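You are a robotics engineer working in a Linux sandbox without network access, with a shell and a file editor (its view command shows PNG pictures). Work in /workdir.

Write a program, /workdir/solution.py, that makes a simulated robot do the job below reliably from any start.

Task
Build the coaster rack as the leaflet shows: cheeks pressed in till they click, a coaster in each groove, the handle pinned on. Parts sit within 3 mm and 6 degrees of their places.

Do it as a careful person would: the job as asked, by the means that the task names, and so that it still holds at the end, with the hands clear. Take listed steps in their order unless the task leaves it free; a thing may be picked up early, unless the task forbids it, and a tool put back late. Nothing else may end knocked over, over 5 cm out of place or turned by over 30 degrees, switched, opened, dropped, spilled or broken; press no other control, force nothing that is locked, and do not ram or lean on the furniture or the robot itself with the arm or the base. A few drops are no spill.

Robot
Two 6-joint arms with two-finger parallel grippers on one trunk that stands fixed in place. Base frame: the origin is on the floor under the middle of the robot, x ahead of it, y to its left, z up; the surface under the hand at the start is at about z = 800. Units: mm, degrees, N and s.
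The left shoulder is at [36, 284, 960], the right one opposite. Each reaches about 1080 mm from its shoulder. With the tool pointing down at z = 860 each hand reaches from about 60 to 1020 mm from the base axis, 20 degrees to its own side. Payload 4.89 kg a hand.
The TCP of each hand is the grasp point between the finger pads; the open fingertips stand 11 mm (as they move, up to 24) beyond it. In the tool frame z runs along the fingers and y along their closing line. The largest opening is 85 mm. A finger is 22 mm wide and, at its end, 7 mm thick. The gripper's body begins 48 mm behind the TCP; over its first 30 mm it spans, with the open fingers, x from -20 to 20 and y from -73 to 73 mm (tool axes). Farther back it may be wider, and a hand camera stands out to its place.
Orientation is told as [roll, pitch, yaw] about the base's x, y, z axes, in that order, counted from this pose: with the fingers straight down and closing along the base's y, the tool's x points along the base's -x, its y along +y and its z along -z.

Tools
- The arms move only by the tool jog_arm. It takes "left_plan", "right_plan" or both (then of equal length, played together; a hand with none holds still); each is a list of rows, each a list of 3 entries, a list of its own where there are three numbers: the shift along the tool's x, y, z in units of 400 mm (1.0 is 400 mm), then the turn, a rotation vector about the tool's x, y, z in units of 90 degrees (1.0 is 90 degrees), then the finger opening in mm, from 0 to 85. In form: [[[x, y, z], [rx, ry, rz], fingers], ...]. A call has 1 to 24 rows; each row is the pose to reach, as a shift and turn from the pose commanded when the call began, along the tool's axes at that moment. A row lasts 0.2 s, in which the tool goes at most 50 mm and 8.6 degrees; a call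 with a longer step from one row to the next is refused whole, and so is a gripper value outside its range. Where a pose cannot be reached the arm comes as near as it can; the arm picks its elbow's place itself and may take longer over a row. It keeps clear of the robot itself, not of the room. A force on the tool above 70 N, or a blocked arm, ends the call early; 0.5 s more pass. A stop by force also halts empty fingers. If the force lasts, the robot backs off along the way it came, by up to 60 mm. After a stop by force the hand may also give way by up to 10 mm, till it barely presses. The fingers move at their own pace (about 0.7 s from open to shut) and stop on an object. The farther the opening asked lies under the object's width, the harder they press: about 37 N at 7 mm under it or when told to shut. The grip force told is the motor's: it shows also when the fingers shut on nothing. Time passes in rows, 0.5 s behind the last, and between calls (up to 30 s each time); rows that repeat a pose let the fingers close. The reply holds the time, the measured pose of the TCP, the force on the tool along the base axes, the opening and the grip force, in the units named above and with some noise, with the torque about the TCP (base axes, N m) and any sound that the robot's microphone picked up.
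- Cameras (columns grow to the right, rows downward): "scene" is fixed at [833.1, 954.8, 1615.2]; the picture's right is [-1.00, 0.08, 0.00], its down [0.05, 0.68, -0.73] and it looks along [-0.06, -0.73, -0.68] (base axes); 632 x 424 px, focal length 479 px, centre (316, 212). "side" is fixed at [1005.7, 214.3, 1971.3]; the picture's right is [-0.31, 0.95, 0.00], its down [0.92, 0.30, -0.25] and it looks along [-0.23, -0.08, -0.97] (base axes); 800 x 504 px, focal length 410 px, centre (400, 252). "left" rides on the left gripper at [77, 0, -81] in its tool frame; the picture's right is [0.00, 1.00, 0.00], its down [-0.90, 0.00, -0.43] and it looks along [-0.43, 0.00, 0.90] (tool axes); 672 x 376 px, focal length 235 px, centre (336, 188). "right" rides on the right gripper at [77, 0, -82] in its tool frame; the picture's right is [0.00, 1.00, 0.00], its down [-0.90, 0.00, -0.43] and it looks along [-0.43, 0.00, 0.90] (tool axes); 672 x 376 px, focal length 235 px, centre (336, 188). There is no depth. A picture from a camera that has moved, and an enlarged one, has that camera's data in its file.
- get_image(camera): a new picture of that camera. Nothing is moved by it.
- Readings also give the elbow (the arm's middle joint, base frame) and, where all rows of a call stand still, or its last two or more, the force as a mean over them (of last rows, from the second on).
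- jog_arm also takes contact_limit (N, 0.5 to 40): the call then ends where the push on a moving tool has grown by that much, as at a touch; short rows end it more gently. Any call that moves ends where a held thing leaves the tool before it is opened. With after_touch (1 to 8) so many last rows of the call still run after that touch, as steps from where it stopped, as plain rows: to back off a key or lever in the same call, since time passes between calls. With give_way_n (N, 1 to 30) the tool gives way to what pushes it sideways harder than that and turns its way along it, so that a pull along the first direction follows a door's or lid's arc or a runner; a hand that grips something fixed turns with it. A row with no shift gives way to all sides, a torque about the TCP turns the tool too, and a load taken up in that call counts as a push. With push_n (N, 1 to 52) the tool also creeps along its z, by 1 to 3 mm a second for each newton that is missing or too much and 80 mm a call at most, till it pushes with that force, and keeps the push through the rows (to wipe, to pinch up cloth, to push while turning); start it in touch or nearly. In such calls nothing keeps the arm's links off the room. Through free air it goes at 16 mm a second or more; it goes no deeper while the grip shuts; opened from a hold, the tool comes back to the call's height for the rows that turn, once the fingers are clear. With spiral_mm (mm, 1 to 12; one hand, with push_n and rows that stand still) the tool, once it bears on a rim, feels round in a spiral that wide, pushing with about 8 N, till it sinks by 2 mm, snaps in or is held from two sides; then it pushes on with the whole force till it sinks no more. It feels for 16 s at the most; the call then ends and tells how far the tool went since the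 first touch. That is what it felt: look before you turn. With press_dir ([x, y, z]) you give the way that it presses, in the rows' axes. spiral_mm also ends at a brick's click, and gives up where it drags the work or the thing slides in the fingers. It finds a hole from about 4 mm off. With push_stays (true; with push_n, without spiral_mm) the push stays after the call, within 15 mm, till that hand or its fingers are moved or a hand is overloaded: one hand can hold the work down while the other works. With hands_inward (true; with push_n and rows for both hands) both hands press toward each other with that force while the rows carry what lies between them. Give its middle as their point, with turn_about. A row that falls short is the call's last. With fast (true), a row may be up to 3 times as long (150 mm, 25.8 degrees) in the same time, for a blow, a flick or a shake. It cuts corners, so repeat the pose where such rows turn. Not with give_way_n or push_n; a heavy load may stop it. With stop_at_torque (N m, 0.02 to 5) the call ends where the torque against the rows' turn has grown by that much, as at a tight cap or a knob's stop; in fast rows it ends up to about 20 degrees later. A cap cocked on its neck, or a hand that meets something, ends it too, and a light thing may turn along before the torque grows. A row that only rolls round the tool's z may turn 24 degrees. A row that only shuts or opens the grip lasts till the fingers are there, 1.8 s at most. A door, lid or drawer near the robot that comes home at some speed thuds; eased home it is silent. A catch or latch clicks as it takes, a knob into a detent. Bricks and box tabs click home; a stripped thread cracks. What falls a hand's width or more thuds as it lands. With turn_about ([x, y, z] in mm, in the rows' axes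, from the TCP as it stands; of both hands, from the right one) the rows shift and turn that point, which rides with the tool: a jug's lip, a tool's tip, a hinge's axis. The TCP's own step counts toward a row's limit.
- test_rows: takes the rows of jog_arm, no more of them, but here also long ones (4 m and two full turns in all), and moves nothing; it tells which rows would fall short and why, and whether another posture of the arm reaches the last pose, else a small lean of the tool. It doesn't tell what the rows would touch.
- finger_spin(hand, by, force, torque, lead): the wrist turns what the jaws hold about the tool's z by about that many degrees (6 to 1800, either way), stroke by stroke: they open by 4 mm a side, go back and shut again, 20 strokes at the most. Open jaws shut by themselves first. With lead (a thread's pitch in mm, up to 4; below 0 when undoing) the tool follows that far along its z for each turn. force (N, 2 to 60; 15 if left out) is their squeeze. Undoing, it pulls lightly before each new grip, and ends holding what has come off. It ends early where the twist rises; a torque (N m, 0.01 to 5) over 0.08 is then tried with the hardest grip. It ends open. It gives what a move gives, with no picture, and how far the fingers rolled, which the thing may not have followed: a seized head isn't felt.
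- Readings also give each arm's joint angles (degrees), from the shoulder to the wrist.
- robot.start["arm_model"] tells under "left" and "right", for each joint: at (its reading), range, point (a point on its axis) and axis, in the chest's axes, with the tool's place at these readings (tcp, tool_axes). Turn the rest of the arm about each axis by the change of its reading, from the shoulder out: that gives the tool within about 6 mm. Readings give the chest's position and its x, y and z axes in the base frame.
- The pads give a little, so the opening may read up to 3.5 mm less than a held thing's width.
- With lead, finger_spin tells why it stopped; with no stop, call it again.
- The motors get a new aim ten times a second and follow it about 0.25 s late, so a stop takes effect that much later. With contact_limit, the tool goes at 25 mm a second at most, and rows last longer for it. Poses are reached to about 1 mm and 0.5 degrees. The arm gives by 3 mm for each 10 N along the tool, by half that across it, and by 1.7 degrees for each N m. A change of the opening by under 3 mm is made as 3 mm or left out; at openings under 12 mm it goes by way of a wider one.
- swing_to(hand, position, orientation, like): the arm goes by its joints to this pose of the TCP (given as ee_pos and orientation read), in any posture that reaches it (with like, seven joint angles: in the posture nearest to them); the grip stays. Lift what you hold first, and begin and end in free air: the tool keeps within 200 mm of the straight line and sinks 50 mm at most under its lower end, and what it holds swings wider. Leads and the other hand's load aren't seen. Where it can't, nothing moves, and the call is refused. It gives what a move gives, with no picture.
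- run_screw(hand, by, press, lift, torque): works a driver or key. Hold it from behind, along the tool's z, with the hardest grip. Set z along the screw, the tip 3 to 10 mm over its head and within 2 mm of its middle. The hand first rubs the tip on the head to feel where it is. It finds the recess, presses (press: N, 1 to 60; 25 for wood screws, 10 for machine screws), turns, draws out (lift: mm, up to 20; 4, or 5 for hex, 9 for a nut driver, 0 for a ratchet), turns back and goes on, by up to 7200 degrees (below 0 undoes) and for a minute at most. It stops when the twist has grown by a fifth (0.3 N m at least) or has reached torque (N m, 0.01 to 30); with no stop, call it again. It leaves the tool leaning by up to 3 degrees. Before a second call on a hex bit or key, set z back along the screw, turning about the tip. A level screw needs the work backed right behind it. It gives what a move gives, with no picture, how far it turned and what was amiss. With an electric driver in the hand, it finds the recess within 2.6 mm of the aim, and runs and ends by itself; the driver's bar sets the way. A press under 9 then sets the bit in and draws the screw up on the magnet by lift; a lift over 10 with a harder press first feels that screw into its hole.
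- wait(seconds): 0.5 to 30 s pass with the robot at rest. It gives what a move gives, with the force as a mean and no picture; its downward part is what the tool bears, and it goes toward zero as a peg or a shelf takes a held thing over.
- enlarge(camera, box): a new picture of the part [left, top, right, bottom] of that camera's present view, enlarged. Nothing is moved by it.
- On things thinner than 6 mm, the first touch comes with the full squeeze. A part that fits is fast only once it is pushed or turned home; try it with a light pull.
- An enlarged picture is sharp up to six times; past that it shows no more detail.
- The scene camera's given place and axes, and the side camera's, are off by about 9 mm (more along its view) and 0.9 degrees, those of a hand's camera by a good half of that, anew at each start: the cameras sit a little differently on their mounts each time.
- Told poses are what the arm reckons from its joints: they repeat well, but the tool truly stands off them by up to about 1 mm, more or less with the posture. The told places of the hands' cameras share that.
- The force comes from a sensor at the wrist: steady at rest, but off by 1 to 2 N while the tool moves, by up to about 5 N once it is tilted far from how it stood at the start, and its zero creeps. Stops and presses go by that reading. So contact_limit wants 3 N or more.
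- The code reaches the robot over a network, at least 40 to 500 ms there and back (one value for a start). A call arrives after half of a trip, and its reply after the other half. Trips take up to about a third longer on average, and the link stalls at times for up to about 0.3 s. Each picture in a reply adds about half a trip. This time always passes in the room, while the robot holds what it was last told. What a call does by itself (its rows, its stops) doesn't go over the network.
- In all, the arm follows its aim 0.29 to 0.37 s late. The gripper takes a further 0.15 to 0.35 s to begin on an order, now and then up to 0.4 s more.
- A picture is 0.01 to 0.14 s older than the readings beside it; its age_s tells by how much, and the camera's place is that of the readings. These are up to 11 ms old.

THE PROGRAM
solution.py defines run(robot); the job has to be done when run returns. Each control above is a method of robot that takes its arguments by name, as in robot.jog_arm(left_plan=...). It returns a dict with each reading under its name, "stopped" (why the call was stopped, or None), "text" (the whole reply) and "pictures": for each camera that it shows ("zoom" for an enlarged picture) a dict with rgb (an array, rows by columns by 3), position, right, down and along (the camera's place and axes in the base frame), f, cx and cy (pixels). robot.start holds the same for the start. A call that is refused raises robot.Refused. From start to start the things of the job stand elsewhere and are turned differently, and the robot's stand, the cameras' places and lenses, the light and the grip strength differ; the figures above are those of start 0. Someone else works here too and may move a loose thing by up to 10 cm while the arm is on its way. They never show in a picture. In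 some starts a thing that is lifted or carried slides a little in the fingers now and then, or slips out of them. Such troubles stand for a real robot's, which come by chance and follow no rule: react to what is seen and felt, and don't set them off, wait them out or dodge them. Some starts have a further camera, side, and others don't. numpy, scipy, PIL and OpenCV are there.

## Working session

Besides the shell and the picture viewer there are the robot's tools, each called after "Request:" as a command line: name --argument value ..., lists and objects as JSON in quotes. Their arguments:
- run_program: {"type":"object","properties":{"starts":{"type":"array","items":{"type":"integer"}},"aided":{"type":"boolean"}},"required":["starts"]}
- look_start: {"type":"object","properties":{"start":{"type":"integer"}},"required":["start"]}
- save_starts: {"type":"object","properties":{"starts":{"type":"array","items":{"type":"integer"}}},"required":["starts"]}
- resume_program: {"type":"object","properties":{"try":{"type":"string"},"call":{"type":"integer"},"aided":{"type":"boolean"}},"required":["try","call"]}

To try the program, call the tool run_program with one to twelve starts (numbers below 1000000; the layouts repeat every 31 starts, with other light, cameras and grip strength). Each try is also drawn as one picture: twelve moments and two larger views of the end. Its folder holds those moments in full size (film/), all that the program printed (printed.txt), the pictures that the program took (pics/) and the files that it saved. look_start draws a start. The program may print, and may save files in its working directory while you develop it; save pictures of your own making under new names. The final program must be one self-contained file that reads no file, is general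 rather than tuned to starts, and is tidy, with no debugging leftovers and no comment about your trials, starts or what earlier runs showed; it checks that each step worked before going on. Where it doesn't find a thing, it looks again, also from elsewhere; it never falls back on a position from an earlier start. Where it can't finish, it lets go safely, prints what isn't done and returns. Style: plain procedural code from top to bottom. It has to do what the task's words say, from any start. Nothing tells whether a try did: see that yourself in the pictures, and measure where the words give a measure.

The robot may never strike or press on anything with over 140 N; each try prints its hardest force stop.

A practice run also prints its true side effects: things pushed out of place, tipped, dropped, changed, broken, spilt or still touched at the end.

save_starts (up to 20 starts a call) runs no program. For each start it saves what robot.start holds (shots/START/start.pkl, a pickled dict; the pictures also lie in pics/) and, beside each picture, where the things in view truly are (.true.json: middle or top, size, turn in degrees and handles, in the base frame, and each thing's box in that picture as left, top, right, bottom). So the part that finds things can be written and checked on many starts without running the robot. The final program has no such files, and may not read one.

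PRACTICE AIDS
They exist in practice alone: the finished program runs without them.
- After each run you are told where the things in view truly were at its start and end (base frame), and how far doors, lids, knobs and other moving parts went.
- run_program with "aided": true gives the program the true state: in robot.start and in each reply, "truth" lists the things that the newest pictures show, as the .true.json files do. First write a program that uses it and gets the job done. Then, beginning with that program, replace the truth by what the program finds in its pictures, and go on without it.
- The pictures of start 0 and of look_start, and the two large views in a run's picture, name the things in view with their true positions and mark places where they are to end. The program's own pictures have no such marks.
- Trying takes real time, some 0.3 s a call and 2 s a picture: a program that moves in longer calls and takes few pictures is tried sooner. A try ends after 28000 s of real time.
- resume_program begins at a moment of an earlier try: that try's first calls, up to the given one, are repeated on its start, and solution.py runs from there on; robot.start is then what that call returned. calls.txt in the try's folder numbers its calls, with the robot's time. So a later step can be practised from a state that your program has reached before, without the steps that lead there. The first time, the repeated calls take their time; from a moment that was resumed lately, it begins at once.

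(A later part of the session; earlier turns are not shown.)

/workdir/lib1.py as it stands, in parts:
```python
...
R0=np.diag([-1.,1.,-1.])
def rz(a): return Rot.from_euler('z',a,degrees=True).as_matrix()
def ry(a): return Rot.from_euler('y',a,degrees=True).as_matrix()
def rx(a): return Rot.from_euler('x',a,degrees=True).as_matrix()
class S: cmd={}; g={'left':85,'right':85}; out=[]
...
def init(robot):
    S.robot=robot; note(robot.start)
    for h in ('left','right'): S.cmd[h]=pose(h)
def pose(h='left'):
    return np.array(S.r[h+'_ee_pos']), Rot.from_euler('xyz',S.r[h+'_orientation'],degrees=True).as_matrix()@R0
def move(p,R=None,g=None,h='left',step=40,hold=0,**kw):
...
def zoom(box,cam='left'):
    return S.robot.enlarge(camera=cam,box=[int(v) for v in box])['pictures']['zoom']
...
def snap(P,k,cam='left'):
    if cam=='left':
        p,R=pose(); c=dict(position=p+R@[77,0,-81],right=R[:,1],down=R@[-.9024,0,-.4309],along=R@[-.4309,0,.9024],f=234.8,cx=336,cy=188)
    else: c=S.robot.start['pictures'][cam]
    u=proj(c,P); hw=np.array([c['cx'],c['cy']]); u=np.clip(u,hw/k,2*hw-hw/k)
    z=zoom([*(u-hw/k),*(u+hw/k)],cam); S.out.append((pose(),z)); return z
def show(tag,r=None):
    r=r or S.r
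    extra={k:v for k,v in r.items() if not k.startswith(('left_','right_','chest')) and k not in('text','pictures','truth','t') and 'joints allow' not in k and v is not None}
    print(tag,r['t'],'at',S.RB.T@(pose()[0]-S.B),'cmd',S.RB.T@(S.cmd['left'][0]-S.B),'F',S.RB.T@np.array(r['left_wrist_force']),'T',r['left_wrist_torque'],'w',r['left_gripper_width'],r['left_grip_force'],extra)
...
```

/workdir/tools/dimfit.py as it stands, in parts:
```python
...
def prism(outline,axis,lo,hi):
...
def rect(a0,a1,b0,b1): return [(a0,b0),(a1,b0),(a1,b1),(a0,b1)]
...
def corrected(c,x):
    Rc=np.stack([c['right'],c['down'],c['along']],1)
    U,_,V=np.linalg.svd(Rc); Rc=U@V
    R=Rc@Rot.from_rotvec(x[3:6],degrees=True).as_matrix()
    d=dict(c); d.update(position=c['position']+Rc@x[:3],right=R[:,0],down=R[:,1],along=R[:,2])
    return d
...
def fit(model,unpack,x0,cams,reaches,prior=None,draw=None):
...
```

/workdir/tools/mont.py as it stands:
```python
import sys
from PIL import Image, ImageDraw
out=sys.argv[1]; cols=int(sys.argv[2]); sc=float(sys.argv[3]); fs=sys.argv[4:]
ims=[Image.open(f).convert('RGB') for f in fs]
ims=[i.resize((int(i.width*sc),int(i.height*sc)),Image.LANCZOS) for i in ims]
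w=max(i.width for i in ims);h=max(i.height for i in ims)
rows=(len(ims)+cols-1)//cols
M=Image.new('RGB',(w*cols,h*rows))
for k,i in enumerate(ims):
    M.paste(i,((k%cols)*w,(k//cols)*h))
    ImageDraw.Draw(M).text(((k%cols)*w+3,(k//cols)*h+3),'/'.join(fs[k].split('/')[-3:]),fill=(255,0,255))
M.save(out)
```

Request:
run_program --starts '[0]' --aided true

```text
start 0: the program ran to its end; ended at 97 s after 67 calls; force stops 0; side effects: none; picture: runs/008_start0/film.png
truly, at the start (base frame, mm): oiled coaster middle [876.0, 176.0, 859.0], turned -135.0 degrees; oiled coaster middle [851.0, 151.0, 859.0], turned -135.0 degrees; oiled coaster middle [825.0, 125.0, 859.0], turned -135.0 degrees; oiled coaster middle [800.0, 100.0, 859.0], turned -135.0 degrees; tusk pin middle [426.0, -183.0, 813.0], turned -166.0 degrees; tusk pin middle [450.0, -310.0, 807.0], turned 141.0 degrees; rack handle middle [631.0, -222.0, 812.0], turned 56.0 degrees; rack cheek middle [576.0, -124.0, 884.0], turned -135.0 degrees; rack cheek middle [542.0, -158.0, 884.0], turned -135.0 degrees; clamp pad middle [631.0, -326.0, 830.0], slid to -0.0 (shut 0.0, open 30.0); rack foot middle [666.0, 6.0, 819.0], turned -135.0 degrees; rack kit board middle [686.0, -14.0, 811.0], turned -135.0 degrees; press platen middle [783.0, -349.0, 946.0], slid to -0.0 (shut 0.0, open 70.0); clear acrylic offcut middle [382.0, -458.0, 755.0], turned -153.0 degrees; black suction head middle [607.0, -529.0, 885.0], turned -135.0 degrees; short grey plastic strip middle [426.0, -522.0, 808.0], turned -135.0 degrees
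truly, at the end (base frame, mm): oiled coaster middle [876.0, 176.0, 859.0], turned -135.0 degrees; oiled coaster middle [851.0, 151.0, 859.0], turned -135.0 degrees; oiled coaster middle [825.0, 125.0, 859.0], turned -135.0 degrees; oiled coaster middle [800.0, 100.0, 859.0], turned -135.0 degrees; tusk pin middle [426.0, -183.0, 813.0], turned -166.0 degrees; tusk pin middle [450.0, -310.0, 807.0], turned 141.0 degrees; rack handle middle [631.0, -223.0, 812.0], turned 56.0 degrees; rack cheek middle [610.0, -50.0, 890.0], turned -135.0 degrees; rack cheek middle [542.0, -158.0, 884.0], turned -135.0 degrees; rack foot middle [666.0, 6.0, 819.0], turned -135.0 degrees; rack kit board middle [686.0, -14.0, 811.0], turned -135.0 degrees; clamp pad middle [631.0, -326.0, 830.0], slid to -0.0 (shut 0.0, open 30.0); press platen middle [783.0, -349.0, 946.0], slid to -0.0 (shut 0.0, open 70.0); fittings drawer middle [636.0, -80.0, 675.0], slid to 0.0 (shut 0.0, open 340.0); pine blank middle [933.0, -88.0, 834.0], turned -133.0 degrees; pine blank middle [932.0, -88.0, 822.0], turned -133.0 degrees
truly, parts that move: clamp pad slides from 0 (shut) to 30 (open) mm: -0 at the start, -0 to -0 on the way, -0 at the end; press platen slides from 0 (shut) to 70 (open) mm: -0 at the start, -0 to -0 on the way, -0 at the end; fittings drawer slides from 0 (shut) to 340 (open) mm: 0 at the start, 0 to 0 on the way, 0 at the end
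3.65  -0.    84.  ] -135.0 0
above 60.9 at [ 78.91 -28.   185.  ] cmd [ 79. -28. 185.] F [ 0.64  0.64 -0.3 ] T [0.13, -0.01, 0.0] w 12.0 26.8 {}
170 64.2 at [ 78.91 -28.   170.  ] cmd [ 79. -28. 170.] F [-0.   -1.56 -0.3 ] T [-0.15, -0.16, -0.01] w 12.0 26.0 {}
166 65.9 at [ 78.91 -28.   165.9 ] cmd [ 79. -28. 166.] F [-0.14 -0.28  0.1 ] T [-0.04, -0.02, 0.01] w 12.0 26.9 {}
164 67.5 at [ 79.2  -27.86 163.9 ] cmd [ 79. -28. 164.] F [ 1.06 -0.35 -0.4 ] T [0.04, -0.1, 0.01] w 12.0 26.5 {}
162 69.2 at [ 78.77 -28.   161.6 ] cmd [ 79. -28. 162.] F [ 1.13 -0.14 -0.3 ] T [0.07, -0.09, 0.01] w 12.0 26.7 {}
160 70.8 at [ 79.05 -28.   159.7 ] cmd [ 79. -28. 160.] F [-0.07  0.35 -0.3 ] T [0.02, 0.03, 0.0] w 12.0 27.7 {}
158 72.4 at [ 78.84 -27.93 157.7 ] cmd [ 79. -28. 158.] F [-0.28 -0.57  0.4 ] T [-0.09, -0.05, 0.01] w 12.0 26.7 {}
156 74.1 at [ 78.84 -28.07 155.5 ] cmd [ 79. -28. 156.] F [-0.35 -0.07  0.5 ] T [-0.04, 0.01, 0.01] w 12.0 26.8 {}
154 75.7 at [ 78.91 -28.   155.3 ] cmd [ 79. -28. 154.] F [ 0.14 -0.42  3.1 ] T [-0.02, -0.04, 0.0] w 12.0 26.7 {}
152 77.5 at [ 78.98 -27.93 155.1 ] cmd [ 79. -28. 152.] F [-0.07 -0.64  7.4 ] T [0.01, 0.05, 0.01] w 12.0 26.3 {}
150 79.1 at [ 78.98 -27.79 155.  ] cmd [ 79. -28. 150.] F [-0.21 -1.06 11.2 ] T [0.02, 0.13, 0.02] w 12.0 26.2 {}
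148 80.7 at [ 78.98 -27.51 155.1 ] cmd [ 79. -28. 148.] F [ 0.21 -1.91 15.3 ] T [0.05, 0.13, 0.03] w 12.0 27.1 {}
146 82.4 at [ 79.2  -27.44 154.2 ] cmd [ 79. -28. 146.] F [-0.   -1.98 17.7 ] T [0.1, 0.24, 0.03] w 12.0 26.9 {'heard': 'snap'}
144 84.1 at [ 79.2  -27.29 154.1 ] cmd [ 79. -28. 144.] F [ 0.07 -2.47 21.2 ] T [0.08, 0.22, 0.01] w 12.0 26.7 {}
142 85.8 at [ 79.13 -27.65 154.  ] cmd [ 79. -28. 142.] F [-0.07 -0.64 24.5 ] T [-0.06, 0.14, 0.02] w 12.0 26.5 {}
140 87.4 at [ 78.77 -27.15 152.8 ] cmd [ 79. -28. 140.] F [ 0.21 -1.48 24.6 ] T [-0.1, 0.02, 0.01] w 12.0 26.8 {}
138 89.1 at [ 78.91 -27.44 151.5 ] cmd [ 79. -28. 138.] F [ 0.28 -1.84 26.3 ] T [-0.14, -0.03, 0.01] w 12.0 26.5 {}
    true rack cheek [ 78.49 -27.58  90.  ] -135.0 0
    true rack cheek [203.65  -0.    84.  ] -135.0 0
relax 92.0 at [ 78.77 -26.87 151.8 ] cmd [ 78.91 -27.44 151.5 ] F [-0.57  1.27  1.3 ] T [-0.11, -0.11, 0.02] w 12.0 26.3 {}
open 93.8 at [ 78.7  -27.65 151.7 ] cmd [ 78.91 -27.44 151.5 ] F [ 0.49 -0.21  0.  ] T [0.03, -0.09, -0.01] w 30.3 0.0 {}
    true rack cheek [ 79.2  -28.28  90.  ] -135.0 0
    true rack cheek [203.65  -0.    84.  ] -135.0 0
    true rack foot [ -0.   -28.28  19.  ] -135.0 0
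```

```bash
cd /workdir; head -42 runs/008_start0/printed.txt; python3 tools/mont.py view/a.png 3 0.8 runs/008_start0/pics/*zoom.png
```

```text
over 6.2 at [154.86  -0.14 230.8 ] cmd [156.  -0. 230.] F [-0.   -0.71  0.1 ] T [-0.06, -0.06, -0.02] w 30.0 0.2 {}
0.3 [ 0.34 -0.35 -0.4 ] [0.2, 0.2, -45.1]
0.6 [ 0.2  -0.35 -0.6 ] [0.2, 0.2, -45.1]
0.9 [ 0.98  0.42 -0.6 ] [0.2, 0.2, -45.1]
1.2 [ 0.91  0.35 -0.4 ] [0.2, 0.2, -45.1]
1.5 [ 1.54 -0.28 -0.5 ] [0.2, 0.1, -45.1]
1.8 [ 1.61 -0.35 -0.6 ] [0.2, 0.2, -45.1]
2.1 [ 1.61 -0.35 -0.6 ] [0.2, 0.2, -45.1]
2.4 [ 2.25  0.28 -0.6 ] [0.2, 0.2, -45.1]
2.1 [ 2.18  0.35 -0.4 ] [0.2, 0.2, -45.1]
1.8 [ 1.61 -0.21 -0.5 ] [0.2, 0.1, -45.1]
1.5 [ 1.61 -0.21 -0.6 ] [0.2, 0.2, -45.1]
1.2 [ 1.61 -0.21 -0.5 ] [0.2, 0.2, -45.1]
0.9 [ 0.91  0.49 -0.6 ] [0.2, 0.2, -45.1]
0.6 [ 0.27 -0.28 -0.4 ] [0.2, 0.1, -45.1]
0.3 [ 0.27 -0.28 -0.6 ] [0.2, 0.2, -45.1]
0.0 [ 0.27 -0.28 -0.5 ] [0.2, 0.2, -45.1]
0.3 [ 0.2  -0.49  0.5 ] [0.2, 0.2, -45.1]
0.6 [ 0.13 -0.42  0.4 ] [0.2, 0.2, -45.1]
0.9 [ 0.13 -0.42  0.5 ] [0.2, 0.2, -45.1]
1.2 [ 0.13 -0.42  0.5 ] [0.2, 0.2, -45.1]
1.5 [ 0.27 -0.28  1.6 ] [0.2, 0.2, -45.1]
1.8 [ 0.2  -0.21  1.6 ] [0.2, 0.2, -45.1]
2.1 [ 0.2  -0.21  1.5 ] [0.2, 0.2, -45.1]
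2.4 [ 0.2  -0.21  2.7 ] [0.2, 0.2, -45.1]
2.1 [ 0.2  -0.21  2.7 ] [0.2, 0.2, -45.1]
1.8 [ 0.2  -0.21  1.6 ] [0.2, 0.2, -45.1]
1.5 [ 0.2  -0.35  1.7 ] [0.2, 0.2, -45.1]
1.2 [ 0.2  -0.35  1.7 ] [0.2, 0.2, -45.1]
0.9 [ 0.48 -0.07  0.6 ] [0.2, 0.2, -45.1]
0.6 [ 0.41 -0.14  0.7 ] [0.2, 0.2, -45.1]
0.3 [ 0.41 -0.14  0.6 ] [0.2, 0.2, -45.1]
0.0 [ 0.41 -0.14  0.7 ] [0.2, 0.2, -45.1]
down 49.8 at [156.2   -0.21 148.  ] cmd [156.   0. 148.] F [ 0.07 -0.92  0.7 ] T [-0.09, -0.11, 0.01] w 30.0 0.1 {}
grip 51.8 at [156.2   -0.21 148.2 ] cmd [156.   0. 148.] F [ 0.07 -0.92  0.9 ] T [-0.08, -0.12, 0.01] w 12.0 26.7 {}
lift5 53.9 at [156.27  -0.28 153.2 ] cmd [156.   0. 153.] F [-0.28  0.28 -0.7 ] T [0.0, 0.05, -0.01] w 12.0 26.4 {}
lift 56.4 at [156.2   -0.07 260.4 ] cmd [156.   0. 260.] F [-0.28 -0.14 -0.4 ] T [-0.04, 0.0, -0.02] w 12.0 27.3 {}
    true rack cheek [155.56  -0.   196.  ] -135.0 0
    true rack cheek [203.65  -0.    84.  ] -135.0 0
above 60.9 at [ 78.91 -28.   185.  ] cmd [ 79. -28. 185.] F [ 0.64  0.64 -0.3 ] T [0.13, -0.01, 0.0] w 12.0 26.8 {}
170 64.2 at [ 78.91 -28.   170.  ] cmd [ 79. -28. 170.] F [-0.   -1.56 -0.3 ] T [-0.15, -0.16, -0.01] w 12.0 26.0 {}
166 65.9 at [ 78.91 -28.   165.9 ] cmd [ 79. -28. 166.] F [-0.14 -0.28  0.1 ] T [-0.04, -0.02, 0.01] w 12.0 26.9 {}
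```

View /workdir/view/a.png

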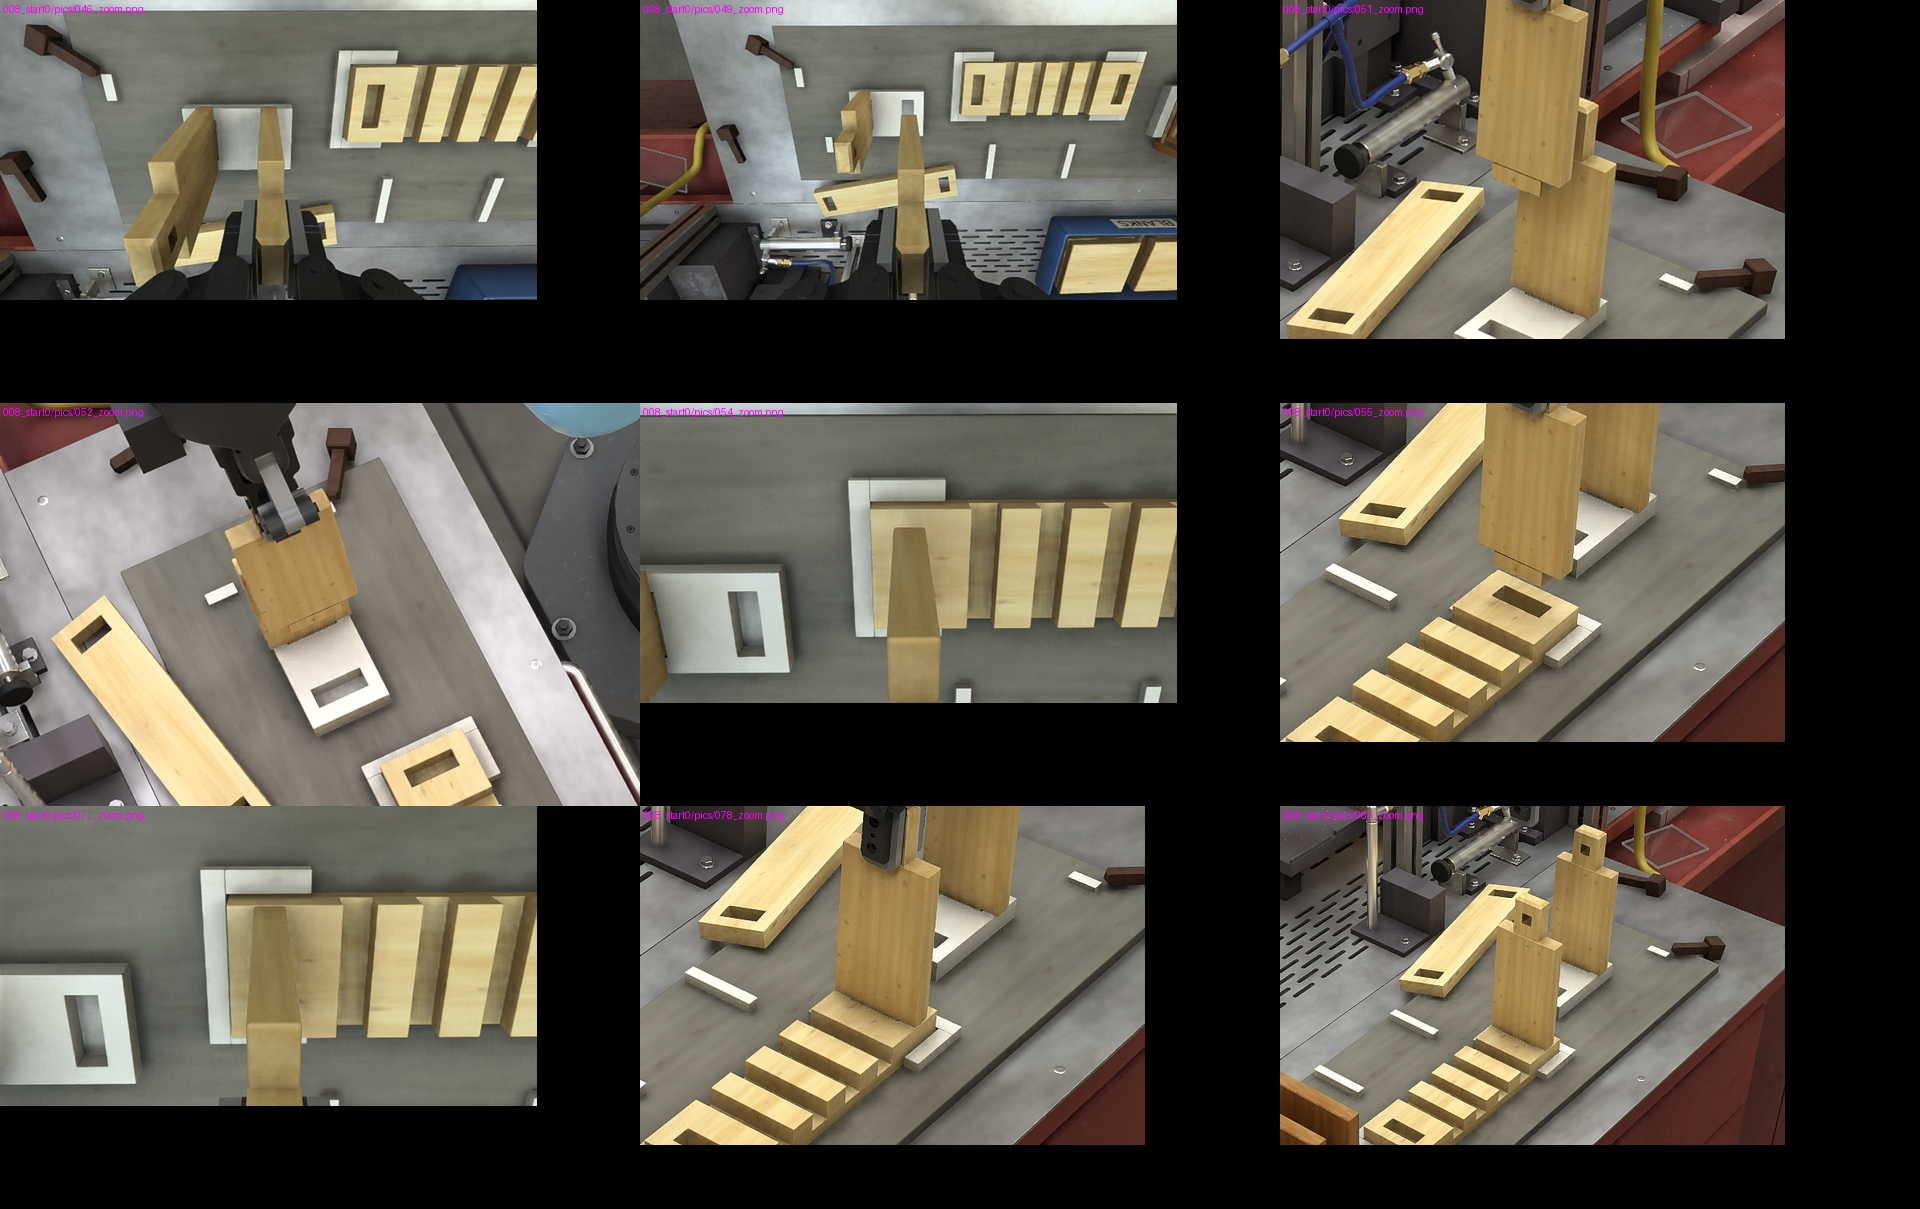

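```bash
cd /workdir; cat > tools/dim3.py <<'E'
import sys; sys.path.insert(0,'tools')
from dimfit import *
out=pickle.load(open('runs/005_start0/ex1.pkl','rb'))
cal=np.array([-1.49,-0.39,-5.21,-0.39,0.42,0.22])
C=[corrected(o[1],cal) for o in out]
RB=rz(-135); B=np.array([666.18,6.6,828.12-29])+RB@np.array([0,28,0])
def free(n): return lambda x:x[-6*n:]*np.tile([1,1,1,6,6,6],n)
def coaster(T,W,H,p):
    E=[];Bx=[]
    for k in range(4):
        E+=prism(rect(k*p-T,k*p+T,-W,W),2,-H,H); Bx.append(((k*p-T,-W,-H),(k*p+T,W,H)))
    return [e for e in E if max(e[0][2],e[1][2])>0],Bx
cams=[C[k] for k in (21,23,1,2)]; n=len(cams)
def unp(x,cams): return x[4:8],RB@rz(x[3]),B+RB@x[:3],[corrected(c,x[8+6*k:14+6*k]) for k,c in enumerate(cams)]
x=fit(coaster,unp,[-269,0,59.5,0,6,47.5,47.5,36]+[0]*6*n,cams,(6,4,3,2),prior=lambda x:np.r_[free(n)(x),100*(x[6]-47.5)],draw='view/a.png'); print(x[:8].round(2))
im=out[25][1]['rgb'][50:280,190:470]
im=(255*(im/255.)**.55).astype(np.uint8)
a=cv2.resize(im,None,fx=4,fy=4,interpolation=cv2.INTER_CUBIC)
cv2.imwrite('view/b.png',a[...,::-1])
E
python3 tools/dim3.py; cat > ex4.py <<'E'
def run(robot):
    init(robot)
    S.RB=RB=rz(-135); S.B=B=np.array([686,-14,800.])
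    W=lambda *l: B+RB@np.array(l,float)
    p,R=pose('right'); move(p+[-150,-200,150],R,85,'right')
    P=np.array([450,-310,807.])
    move([450,-200,1100],rz(-60)@R0,85)
    for yaw,tilt in ((-39,0),(-39,-25),(0,-10),(-80,-10),(-120,-10)):
        R=rz(yaw)@R0@ry(tilt)
        al=R@np.array([-0.43,0,0.9]); 
        p=P-al*190-R@np.array([77,0,-81.])
        move(p,R,85,hold=2); show('look'); snap(P,6)
    move([450,-200,1100],rz(-60)@R0,85)
    sc=robot.start['pictures']['scene']
    for box in ([120,290,190,337],[195,255,265,302],[135,320,205,367],[85,345,155,392],[135,300,215,354]):
        zoom(box,'scene')
    pickle.dump(S.out,open('ex4.pkl','wb'))
E
cat lib1.py ex4.py > solution.py
```

```text
6 1673 0.281
4 1667 0.224
3 1655 0.157
2 1640 0.124
[-269.36   -0.59   58.96    0.06    6.05   46.84   47.5    36.01]
```

Request:
run_program --starts '[0]' --aided true

```text
start 0: the program ran to its end; ended at 31 s after 18 calls; force stops 0; side effects: none; picture: runs/009_start0/film.png
truly, at the start (base frame, mm): oiled coaster middle [876.0, 176.0, 859.0], turned -135.0 degrees; oiled coaster middle [851.0, 151.0, 859.0], turned -135.0 degrees; oiled coaster middle [825.0, 125.0, 859.0], turned -135.0 degrees; oiled coaster middle [800.0, 100.0, 859.0], turned -135.0 degrees; tusk pin middle [426.0, -183.0, 813.0], turned -166.0 degrees; tusk pin middle [450.0, -310.0, 807.0], turned 141.0 degrees; rack handle middle [631.0, -222.0, 812.0], turned 56.0 degrees; rack cheek middle [576.0, -124.0, 884.0], turned -135.0 degrees; rack cheek middle [542.0, -158.0, 884.0], turned -135.0 degrees; clamp pad middle [631.0, -326.0, 830.0], slid to -0.0 (shut 0.0, open 30.0); rack foot middle [666.0, 6.0, 819.0], turned -135.0 degrees; rack kit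 board middle [686.0, -14.0, 811.0], turned -135.0 degrees; press platen middle [783.0, -349.0, 946.0], slid to -0.0 (shut 0.0, open 70.0); clear acrylic offcut middle [382.0, -458.0, 755.0], turned -153.0 degrees; black suction head middle [607.0, -529.0, 885.0], turned -135.0 degrees; short grey plastic strip middle [426.0, -522.0, 808.0], turned -135.0 degrees
truly, at the end (base frame, mm): oiled coaster middle [876.0, 176.0, 859.0], turned -135.0 degrees; oiled coaster middle [851.0, 151.0, 859.0], turned -135.0 degrees; oiled coaster middle [825.0, 125.0, 859.0], turned -135.0 degrees; oiled coaster middle [800.0, 100.0, 859.0], turned -135.0 degrees; tusk pin middle [426.0, -183.0, 813.0], turned -166.0 degrees; tusk pin middle [450.0, -310.0, 807.0], turned 141.0 degrees; rack handle middle [631.0, -222.0, 812.0], turned 56.0 degrees; rack cheek middle [576.0, -124.0, 884.0], turned -135.0 degrees; rack cheek middle [542.0, -158.0, 884.0], turned -135.0 degrees; clamp pad middle [631.0, -326.0, 830.0], slid to -0.0 (shut 0.0, open 30.0); press platen middle [783.0, -349.0, 946.0], slid to -0.0 (shut 0.0, open 70.0); rack foot middle [666.0, 6.0, 819.0], turned -135.0 degrees; black suction head middle [607.0, -529.0, 885.0], turned -135.0 degrees; rack kit board middle [686.0, -14.0, 811.0], turned -135.0 degrees; grooved pine coaster middle [711.0, -448.0, 864.0], turned -135.0 degrees; short grey plastic strip middle [426.0, -522.0, 808.0], turned -135.0 degrees
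truly, parts that move: clamp pad slides from 0 (shut) to 30 (open) mm: -0 at the start, -0 to -0 on the way, -0 at the end; press platen slides from 0 (shut) to 70 (open) mm: -0 at the start, -0 to -0 on the way, -0 at the end
look 10.2 at [376.46  37.76  96.9 ] cmd [376.67  37.75  97.  ] F [-0.71 -0.28  0.  ] T [-0.09, 0.04, 0.0] w 85.2 0.1 {}
look 13.1 at [380.14   0.28  86.9 ] cmd [380.6    0.36  86.58] F [-1.06  0.21 -1.2 ] T [-0.08, 0.05, -0.07] w 85.2 0.1 {}
look 16.4 at [390.18  28.28  94.9 ] cmd [390.5   28.1   94.82] F [ 0.14 -0.14  0.4 ] T [-0.01, -0.03, -0.01] w 85.2 0.0 {}
look 20.8 at [364.16  26.16  95.2 ] cmd [364.56  25.83  94.82] F [-0.14 -0.42 -0.1 ] T [-0.04, -0.03, 0.0] w 85.2 0.1 {}
look 23.8 at [355.82  37.62  95.  ] cmd [356.61  37.18  94.82] F [-0.35 -0.92 -0.8 ] T [-0.13, -0.05, 0.02] w 85.2 0.1 {}
```

```bash
cd /workdir; python3 - <<'E'
import cv2,glob,numpy as np
f=sorted(glob.glob('runs/009_start0/pics/*zoom.png'))
a=[(255*(cv2.imread(x)/255.)**.6).astype(np.uint8) for x in f[:5]]
b=[cv2.resize(cv2.imread(x),(672,451)) for x in f[5:]]
cv2.imwrite('view/a.png',np.vstack([np.hstack(a[:2]),np.hstack(a[2:4]),np.hstack([b[1],b[4]]),np.hstack([b[2],b[3]])]))
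E
```

```text
(no output)
```

View /workdir/view/a.png

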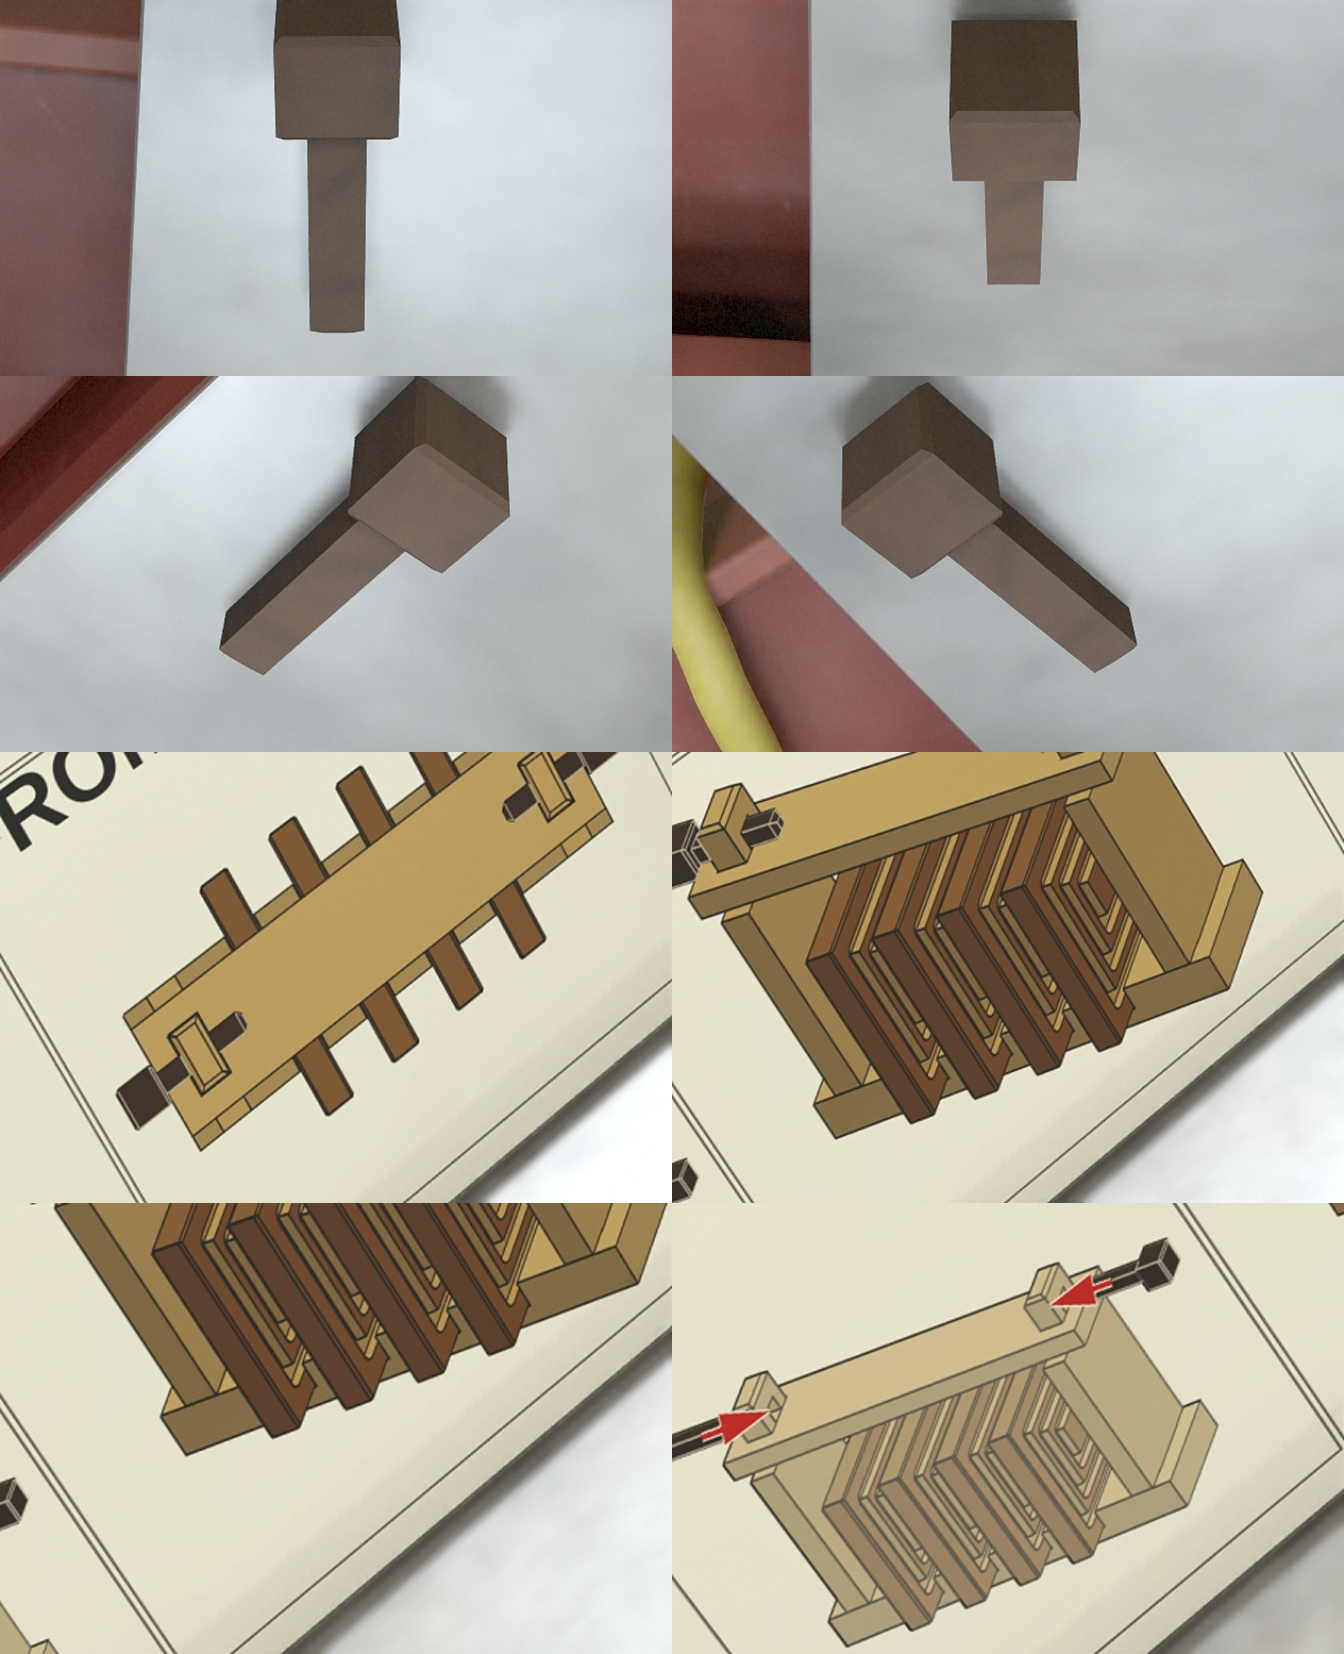

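```bash
cd /workdir; cat > tools/dim4.py <<'E'
import sys; sys.path.insert(0,'tools')
from dimfit import *
out=pickle.load(open('runs/009_start0/ex4.pkl','rb'))
cal=np.array([-1.49,-0.39,-5.21,-0.39,0.42,0.22])
C=[corrected(o[1],cal) for o in out]
def free(n): return lambda x:x[-6*n:]*np.tile([1,1,1,6,6,6],n)
def lathe(prof):
    # square section, profile list of (x, half width)
    E=[]
    for k in range(4):
        Q=rx(90*k)
        for i in range(len(prof)-1):
            (x0,h0),(x1,h1)=prof[i],prof[i+1]
            n=np.array([h0-h1,0,x1-x0]); n/=np.linalg.norm(n)
            if abs(x1-x0)>1e-6: E.append([Q@[x0,h0,h0],Q@[x1,h1,h1],Q@n,Q@rx(-90)@n])
            if i+2<len(prof):
                x2,h2=prof[i+2]; m=np.array([h1-h2,0,x2-x1]); m/=np.linalg.norm(m)
                if np.cross(n,m)[1]>0: E.append([Q@[x1,-h1,h1],Q@[x1,h1,h1],Q@n,Q@m])
    return E
def pin(H,c,hl,s,L,tc,tw):
    prof=[(0,0),(0,H-c),(c,H),(hl-c,H),(hl,H-c),(hl,s),(L-tc,s),(L,s-tw),(L,0)]
    return lathe(prof),[((c,-H,-H),(hl-c,H,H)),((0,c-H,c-H),(hl,H-c,H-c)),((hl,-s,-s),(L-tc,s,s))]
n=len(C)
def unp(x,cams): return x[6:13],rz(x[3])@ry(x[4])@rx(x[5]),x[:3],[corrected(c,x[13+6*k:19+6*k]) for k,c in enumerate(cams)]
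for yaw in (141,-39):
    t=np.array([450,-310,806.5])-rz(yaw)@ry(7)@[25.5,0,0]
    x=fit(pin,unp,[*t,yaw,7,0,8,1,15,4,51,1.5,1.5]+[0]*6*n,C,(20,12,10,6,4,3,2),prior=lambda x:np.r_[free(n)(x),100*(x[6]-8)],draw='view/a.png' if yaw<0 else None); print(x[:13].round(2))
E
python3 tools/dim4.py
```

```text
20 768 2.977
12 864 0.947Traceback (most recent call last):
  File "/workdir/tools/dim4.py", line 27, in <module>
    x=fit(pin,unp,[*t,yaw,7,0,8,1,15,4,51,1.5,1.5]+[0]*6*n,C,(20,12,10,6,4,3,2),prior=lambda x:np.r_[free(n)(x),100*(x[6]-8)],draw='view/a.png' if yaw<0 else None); print(x[:13].round(2))
  File "/workdir/tools/dimfit.py", line 87, in fit
    r=res(x); J=np.stack([(res(x+1e-3*e)-r)/1e-3 for e in np.eye(len(x))],1)
  File "/workdir/tools/dimfit.py", line 83, in res
    r=[((proj(c,pts(E,i,s)@R.T+t)-u)*n).sum(1) for c,(i,s,u,n) in zip(cs,obs)]
                ~~~^^^^^^^
  File "/workdir/tools/dimfit.py", line 52, in pts
    E=np.array(E); return E[i,0]+s[:,None]*(E[i,1]-E[i,0])
                          ~^^^^^
IndexError: index 37 is out of bounds for axis 0 with size 28
```

```bash
cd /workdir; python3 - <<'E'
s=open('tools/dim4.py').read()
s=s[:s.index('for yaw in (141,-39)')]+'''
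yaw=141
t=np.array([450,-310,806.5])-rz(yaw)@ry(7)@[25.5,0,0]
d0=np.array([8,1,15,4,51,1.5,1.5])
for yaw in (141,-39):
  t=np.array([450,-310,806.5])-rz(yaw)@ry(7)@[25.5,0,0]
  x=fit(pin,unp,[*t,yaw,7,0,*d0]+[0]*6*n,C,(25,20,12,10),prior=lambda x:np.r_[free(n)(x),1000*(x[6:13]-d0)]); print(x[:13].round(2))
  if yaw==141: continue
  x=fit(pin,unp,x,C,(6,4,3,2),prior=lambda x:np.r_[free(n)(x),100*(x[6]-8),1*(x[6:13]-d0)],draw='view/a.png'); print(x[:13].round(2))
'''
open('tools/dim4.py','w').write(s)
E
python3 tools/dim4.py
```

```text
25 884 4.276
20 761 2.518
12 660 1.836
10 632 1.475
[ 469.03 -324.28  810.33  140.9     8.6    -1.22    8.      1.     15.      4.     51.      1.5     1.5 ]
25 1565 0.456
20 1561 0.767
12 1543 0.721
10 1546 0.661
[ 430.68 -293.17  806.55  -38.79    4.82    0.05    8.      0.08   15.      4.     51.      1.5     1.5 ]
6 1513 0.369
4 1467 0.294
3 1428 0.241
2 1418 0.202
[ 428.94 -291.76  808.12  -38.89    3.76   -0.      8.      0.01   14.27    3.96   49.74    2.1     2.67]
```

```bash
cd /workdir; python3 - <<'E'
s=open('tools/dim4.py').read()
s=s[:s.index('yaw=141')]+'''
d0=np.array([8,1,15,4,51,1.5,1.5]); yaw=-39
t=np.array([450,-310,806.5])-rz(yaw)@ry(7)@[25.5,0,0]
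x=fit(pin,unp,[*t,yaw,7,0,*d0]+[0]*6*n,C,(25,20,12,10),prior=lambda x:np.r_[free(n)(x),1000*(x[6:13]-d0)]) if 0 else None
def unp0(x,cams): return d0,rz(x[3])@ry(x[4])@rx(x[5]),x[:3],[corrected(c,x[6+6*k:12+6*k]) for k,c in enumerate(cams)]
x=fit(pin,unp0,[*t,yaw,7,0]+[0]*6*n,C,(25,20,12,10),prior=free(n)); print(x[:6])
x=fit(pin,unp,np.r_[x[:6],d0,x[6:]],C,(6,4,3,2),prior=lambda x:np.r_[free(n)(x),1*(x[6:13]-d0)],draw='view/a.png'); print(x[:13].round(2))
'''
open('tools/dim4.py','w').write(s)
s=open('tools/dimfit.py').read()
s=s.replace("ims[:2]","ims[DRAW]").replace("OFF=0.5","OFF=0.5; DRAW=slice(1,3)")
open('tools/dimfit.py','w').write(s)
E
python3 tools/dim4.py
```

```text
25 1558 0.459
20 1558 0.359
12 1550 0.266
10 1529 0.243
[ 430.19664421 -292.65569273  809.49880703  -38.89870115    6.98335841   -0.03633805]
6 1512 0.145
4 1446 0.105
3 1441 0.098
2 1427 0.093
[ 430.33 -292.91  808.87  -38.88    6.59   -0.01    8.03    1.02   15.1     4.02   51.22    1.98    2.25]
```

View /workdir/view/a.png

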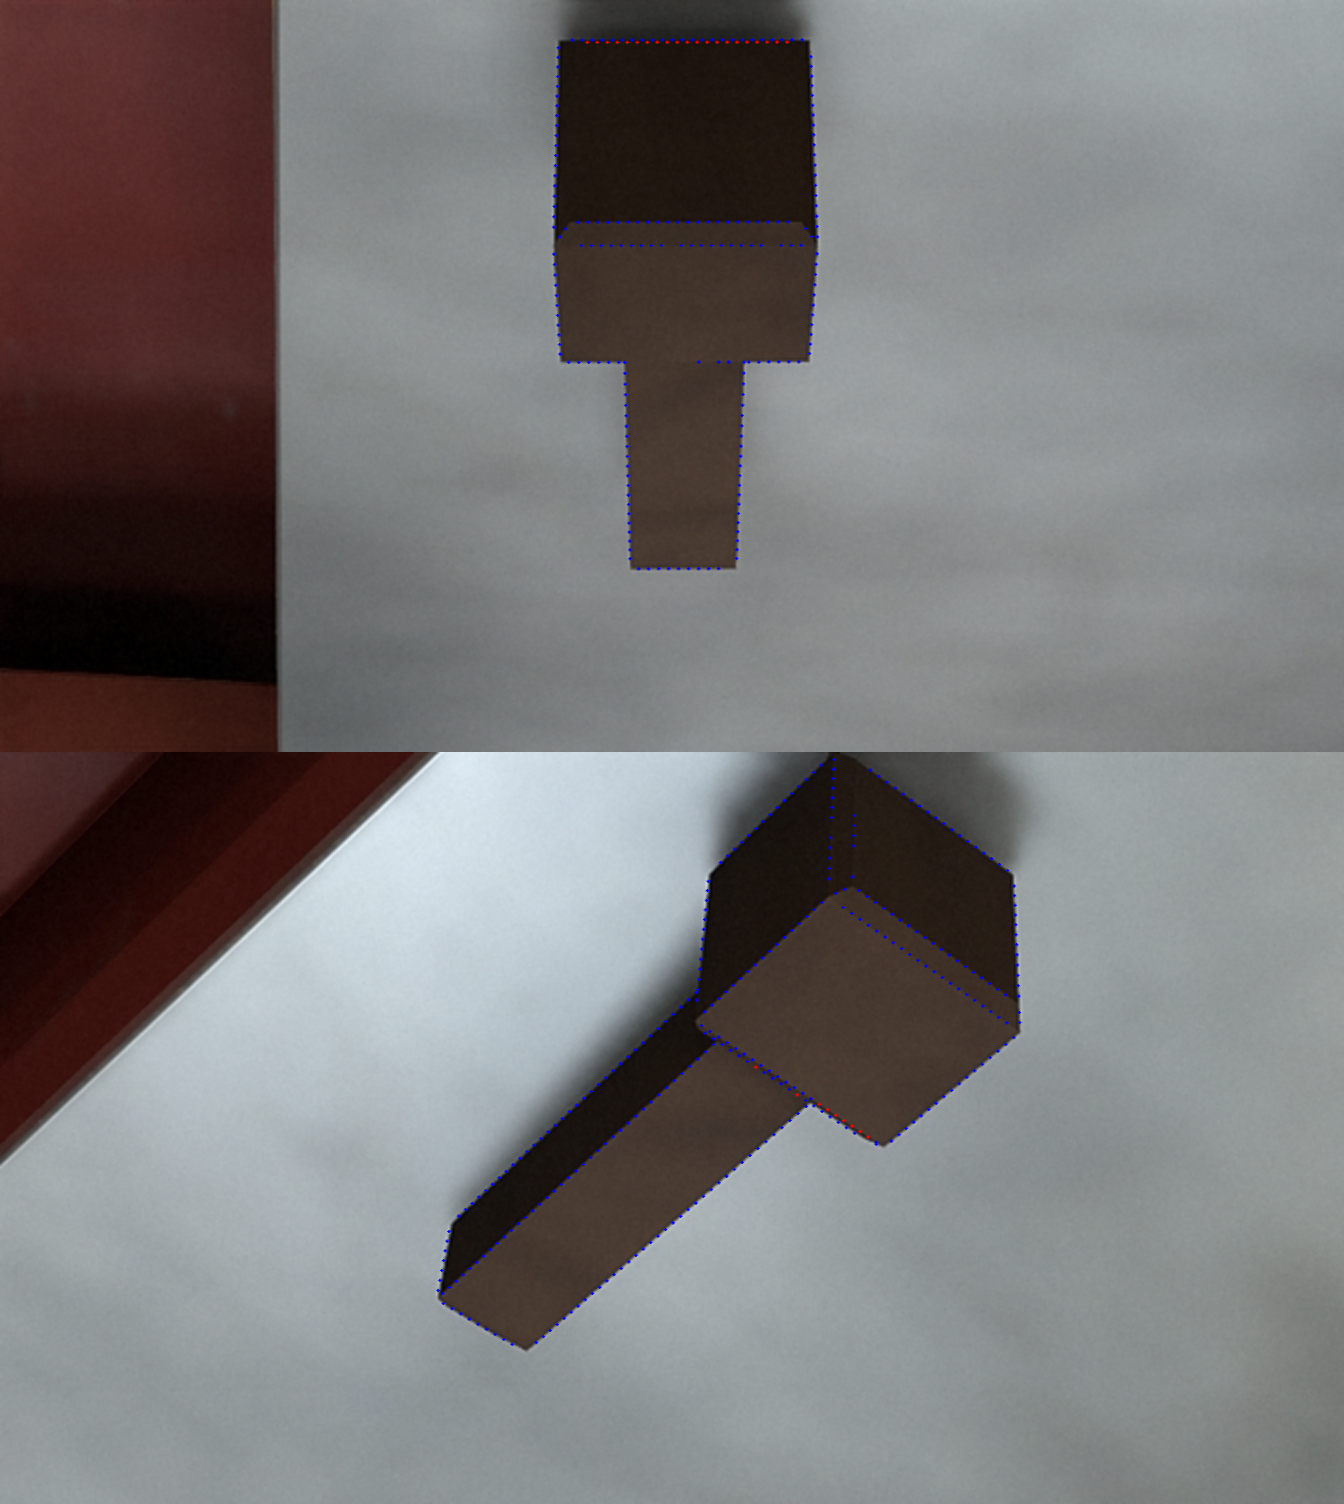

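```bash
cd /workdir; cat > ex5.py <<'E'
def run(robot):
    init(robot)
    S.RB=RB=rz(-135); S.B=B=np.array([686,-14,800.])
    W=lambda *l: B+RB@np.array(l,float)
    p,R=pose('right'); move(p+[-250,-300,150],R,85,'right')
    R=RB@rz(90)@R0
    for y,xs in ((-120,range(-400,401,80)),(0,range(320,-321,-80))):
        for x in xs:
            move(W(x,y,400),R@ry(10),85,hold=1); S.out.append((pose(),robot.get_image(camera='left')['pictures']['left']))
    pickle.dump(S.out,open('ex5.pkl','wb'))
E
cat lib1.py ex5.py > solution.py
```

```text
(no output)
```

Request:
run_program --starts '[0]'

```text
start 0: the program ran to its end; ended at 51 s after 41 calls; force stops 0; side effects: none; picture: runs/010_start0/film.png
truly, at the start (base frame, mm): oiled coaster middle [876.0, 176.0, 859.0], turned -135.0 degrees; oiled coaster middle [851.0, 151.0, 859.0], turned -135.0 degrees; oiled coaster middle [825.0, 125.0, 859.0], turned -135.0 degrees; oiled coaster middle [800.0, 100.0, 859.0], turned -135.0 degrees; tusk pin middle [426.0, -183.0, 813.0], turned -166.0 degrees; tusk pin middle [450.0, -310.0, 807.0], turned 141.0 degrees; rack handle middle [631.0, -222.0, 812.0], turned 56.0 degrees; rack cheek middle [576.0, -124.0, 884.0], turned -135.0 degrees; rack cheek middle [542.0, -158.0, 884.0], turned -135.0 degrees; clamp pad middle [631.0, -326.0, 830.0], slid to -0.0 (shut 0.0, open 30.0); rack foot middle [666.0, 6.0, 819.0], turned -135.0 degrees; rack kit board middle [686.0, -14.0, 811.0], turned -135.0 degrees; press platen middle [783.0, -349.0, 946.0], slid to -0.0 (shut 0.0, open 70.0); clear acrylic offcut middle [382.0, -458.0, 755.0], turned -153.0 degrees; black suction head middle [607.0, -529.0, 885.0], turned -135.0 degrees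; short grey plastic strip middle [426.0, -522.0, 808.0], turned -135.0 degrees
truly, at the end (base frame, mm): oiled coaster middle [876.0, 176.0, 859.0], turned -135.0 degrees; oiled coaster middle [851.0, 151.0, 859.0], turned -135.0 degrees; oiled coaster middle [825.0, 125.0, 859.0], turned -135.0 degrees; oiled coaster middle [800.0, 100.0, 859.0], turned -135.0 degrees; tusk pin middle [426.0, -183.0, 813.0], turned -166.0 degrees; tusk pin middle [450.0, -310.0, 807.0], turned 141.0 degrees; rack handle middle [631.0, -222.0, 812.0], turned 56.0 degrees; rack cheek middle [576.0, -124.0, 884.0], turned -135.0 degrees; rack cheek middle [542.0, -158.0, 884.0], turned -135.0 degrees; coaster rack leaflet middle [1083.0, 354.0, 933.0], turned -136.0 degrees; long grey plastic bar middle [381.0, -567.0, 809.0], turned -135.0 degrees; short grey plastic strip middle [426.0, -522.0, 808.0], turned -135.0 degrees; cork scrap middle [509.0, -562.0, 879.0], turned -135.0 degrees
truly, parts that move: clamp pad slides from 0 (shut) to 30 (open) mm: -0 at the start, -0 to -0 on the way, -0 at the end; press platen slides from 0 (shut) to 70 (open) mm: -0 at the start, -0 to -0 on the way, -0 at the end
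```

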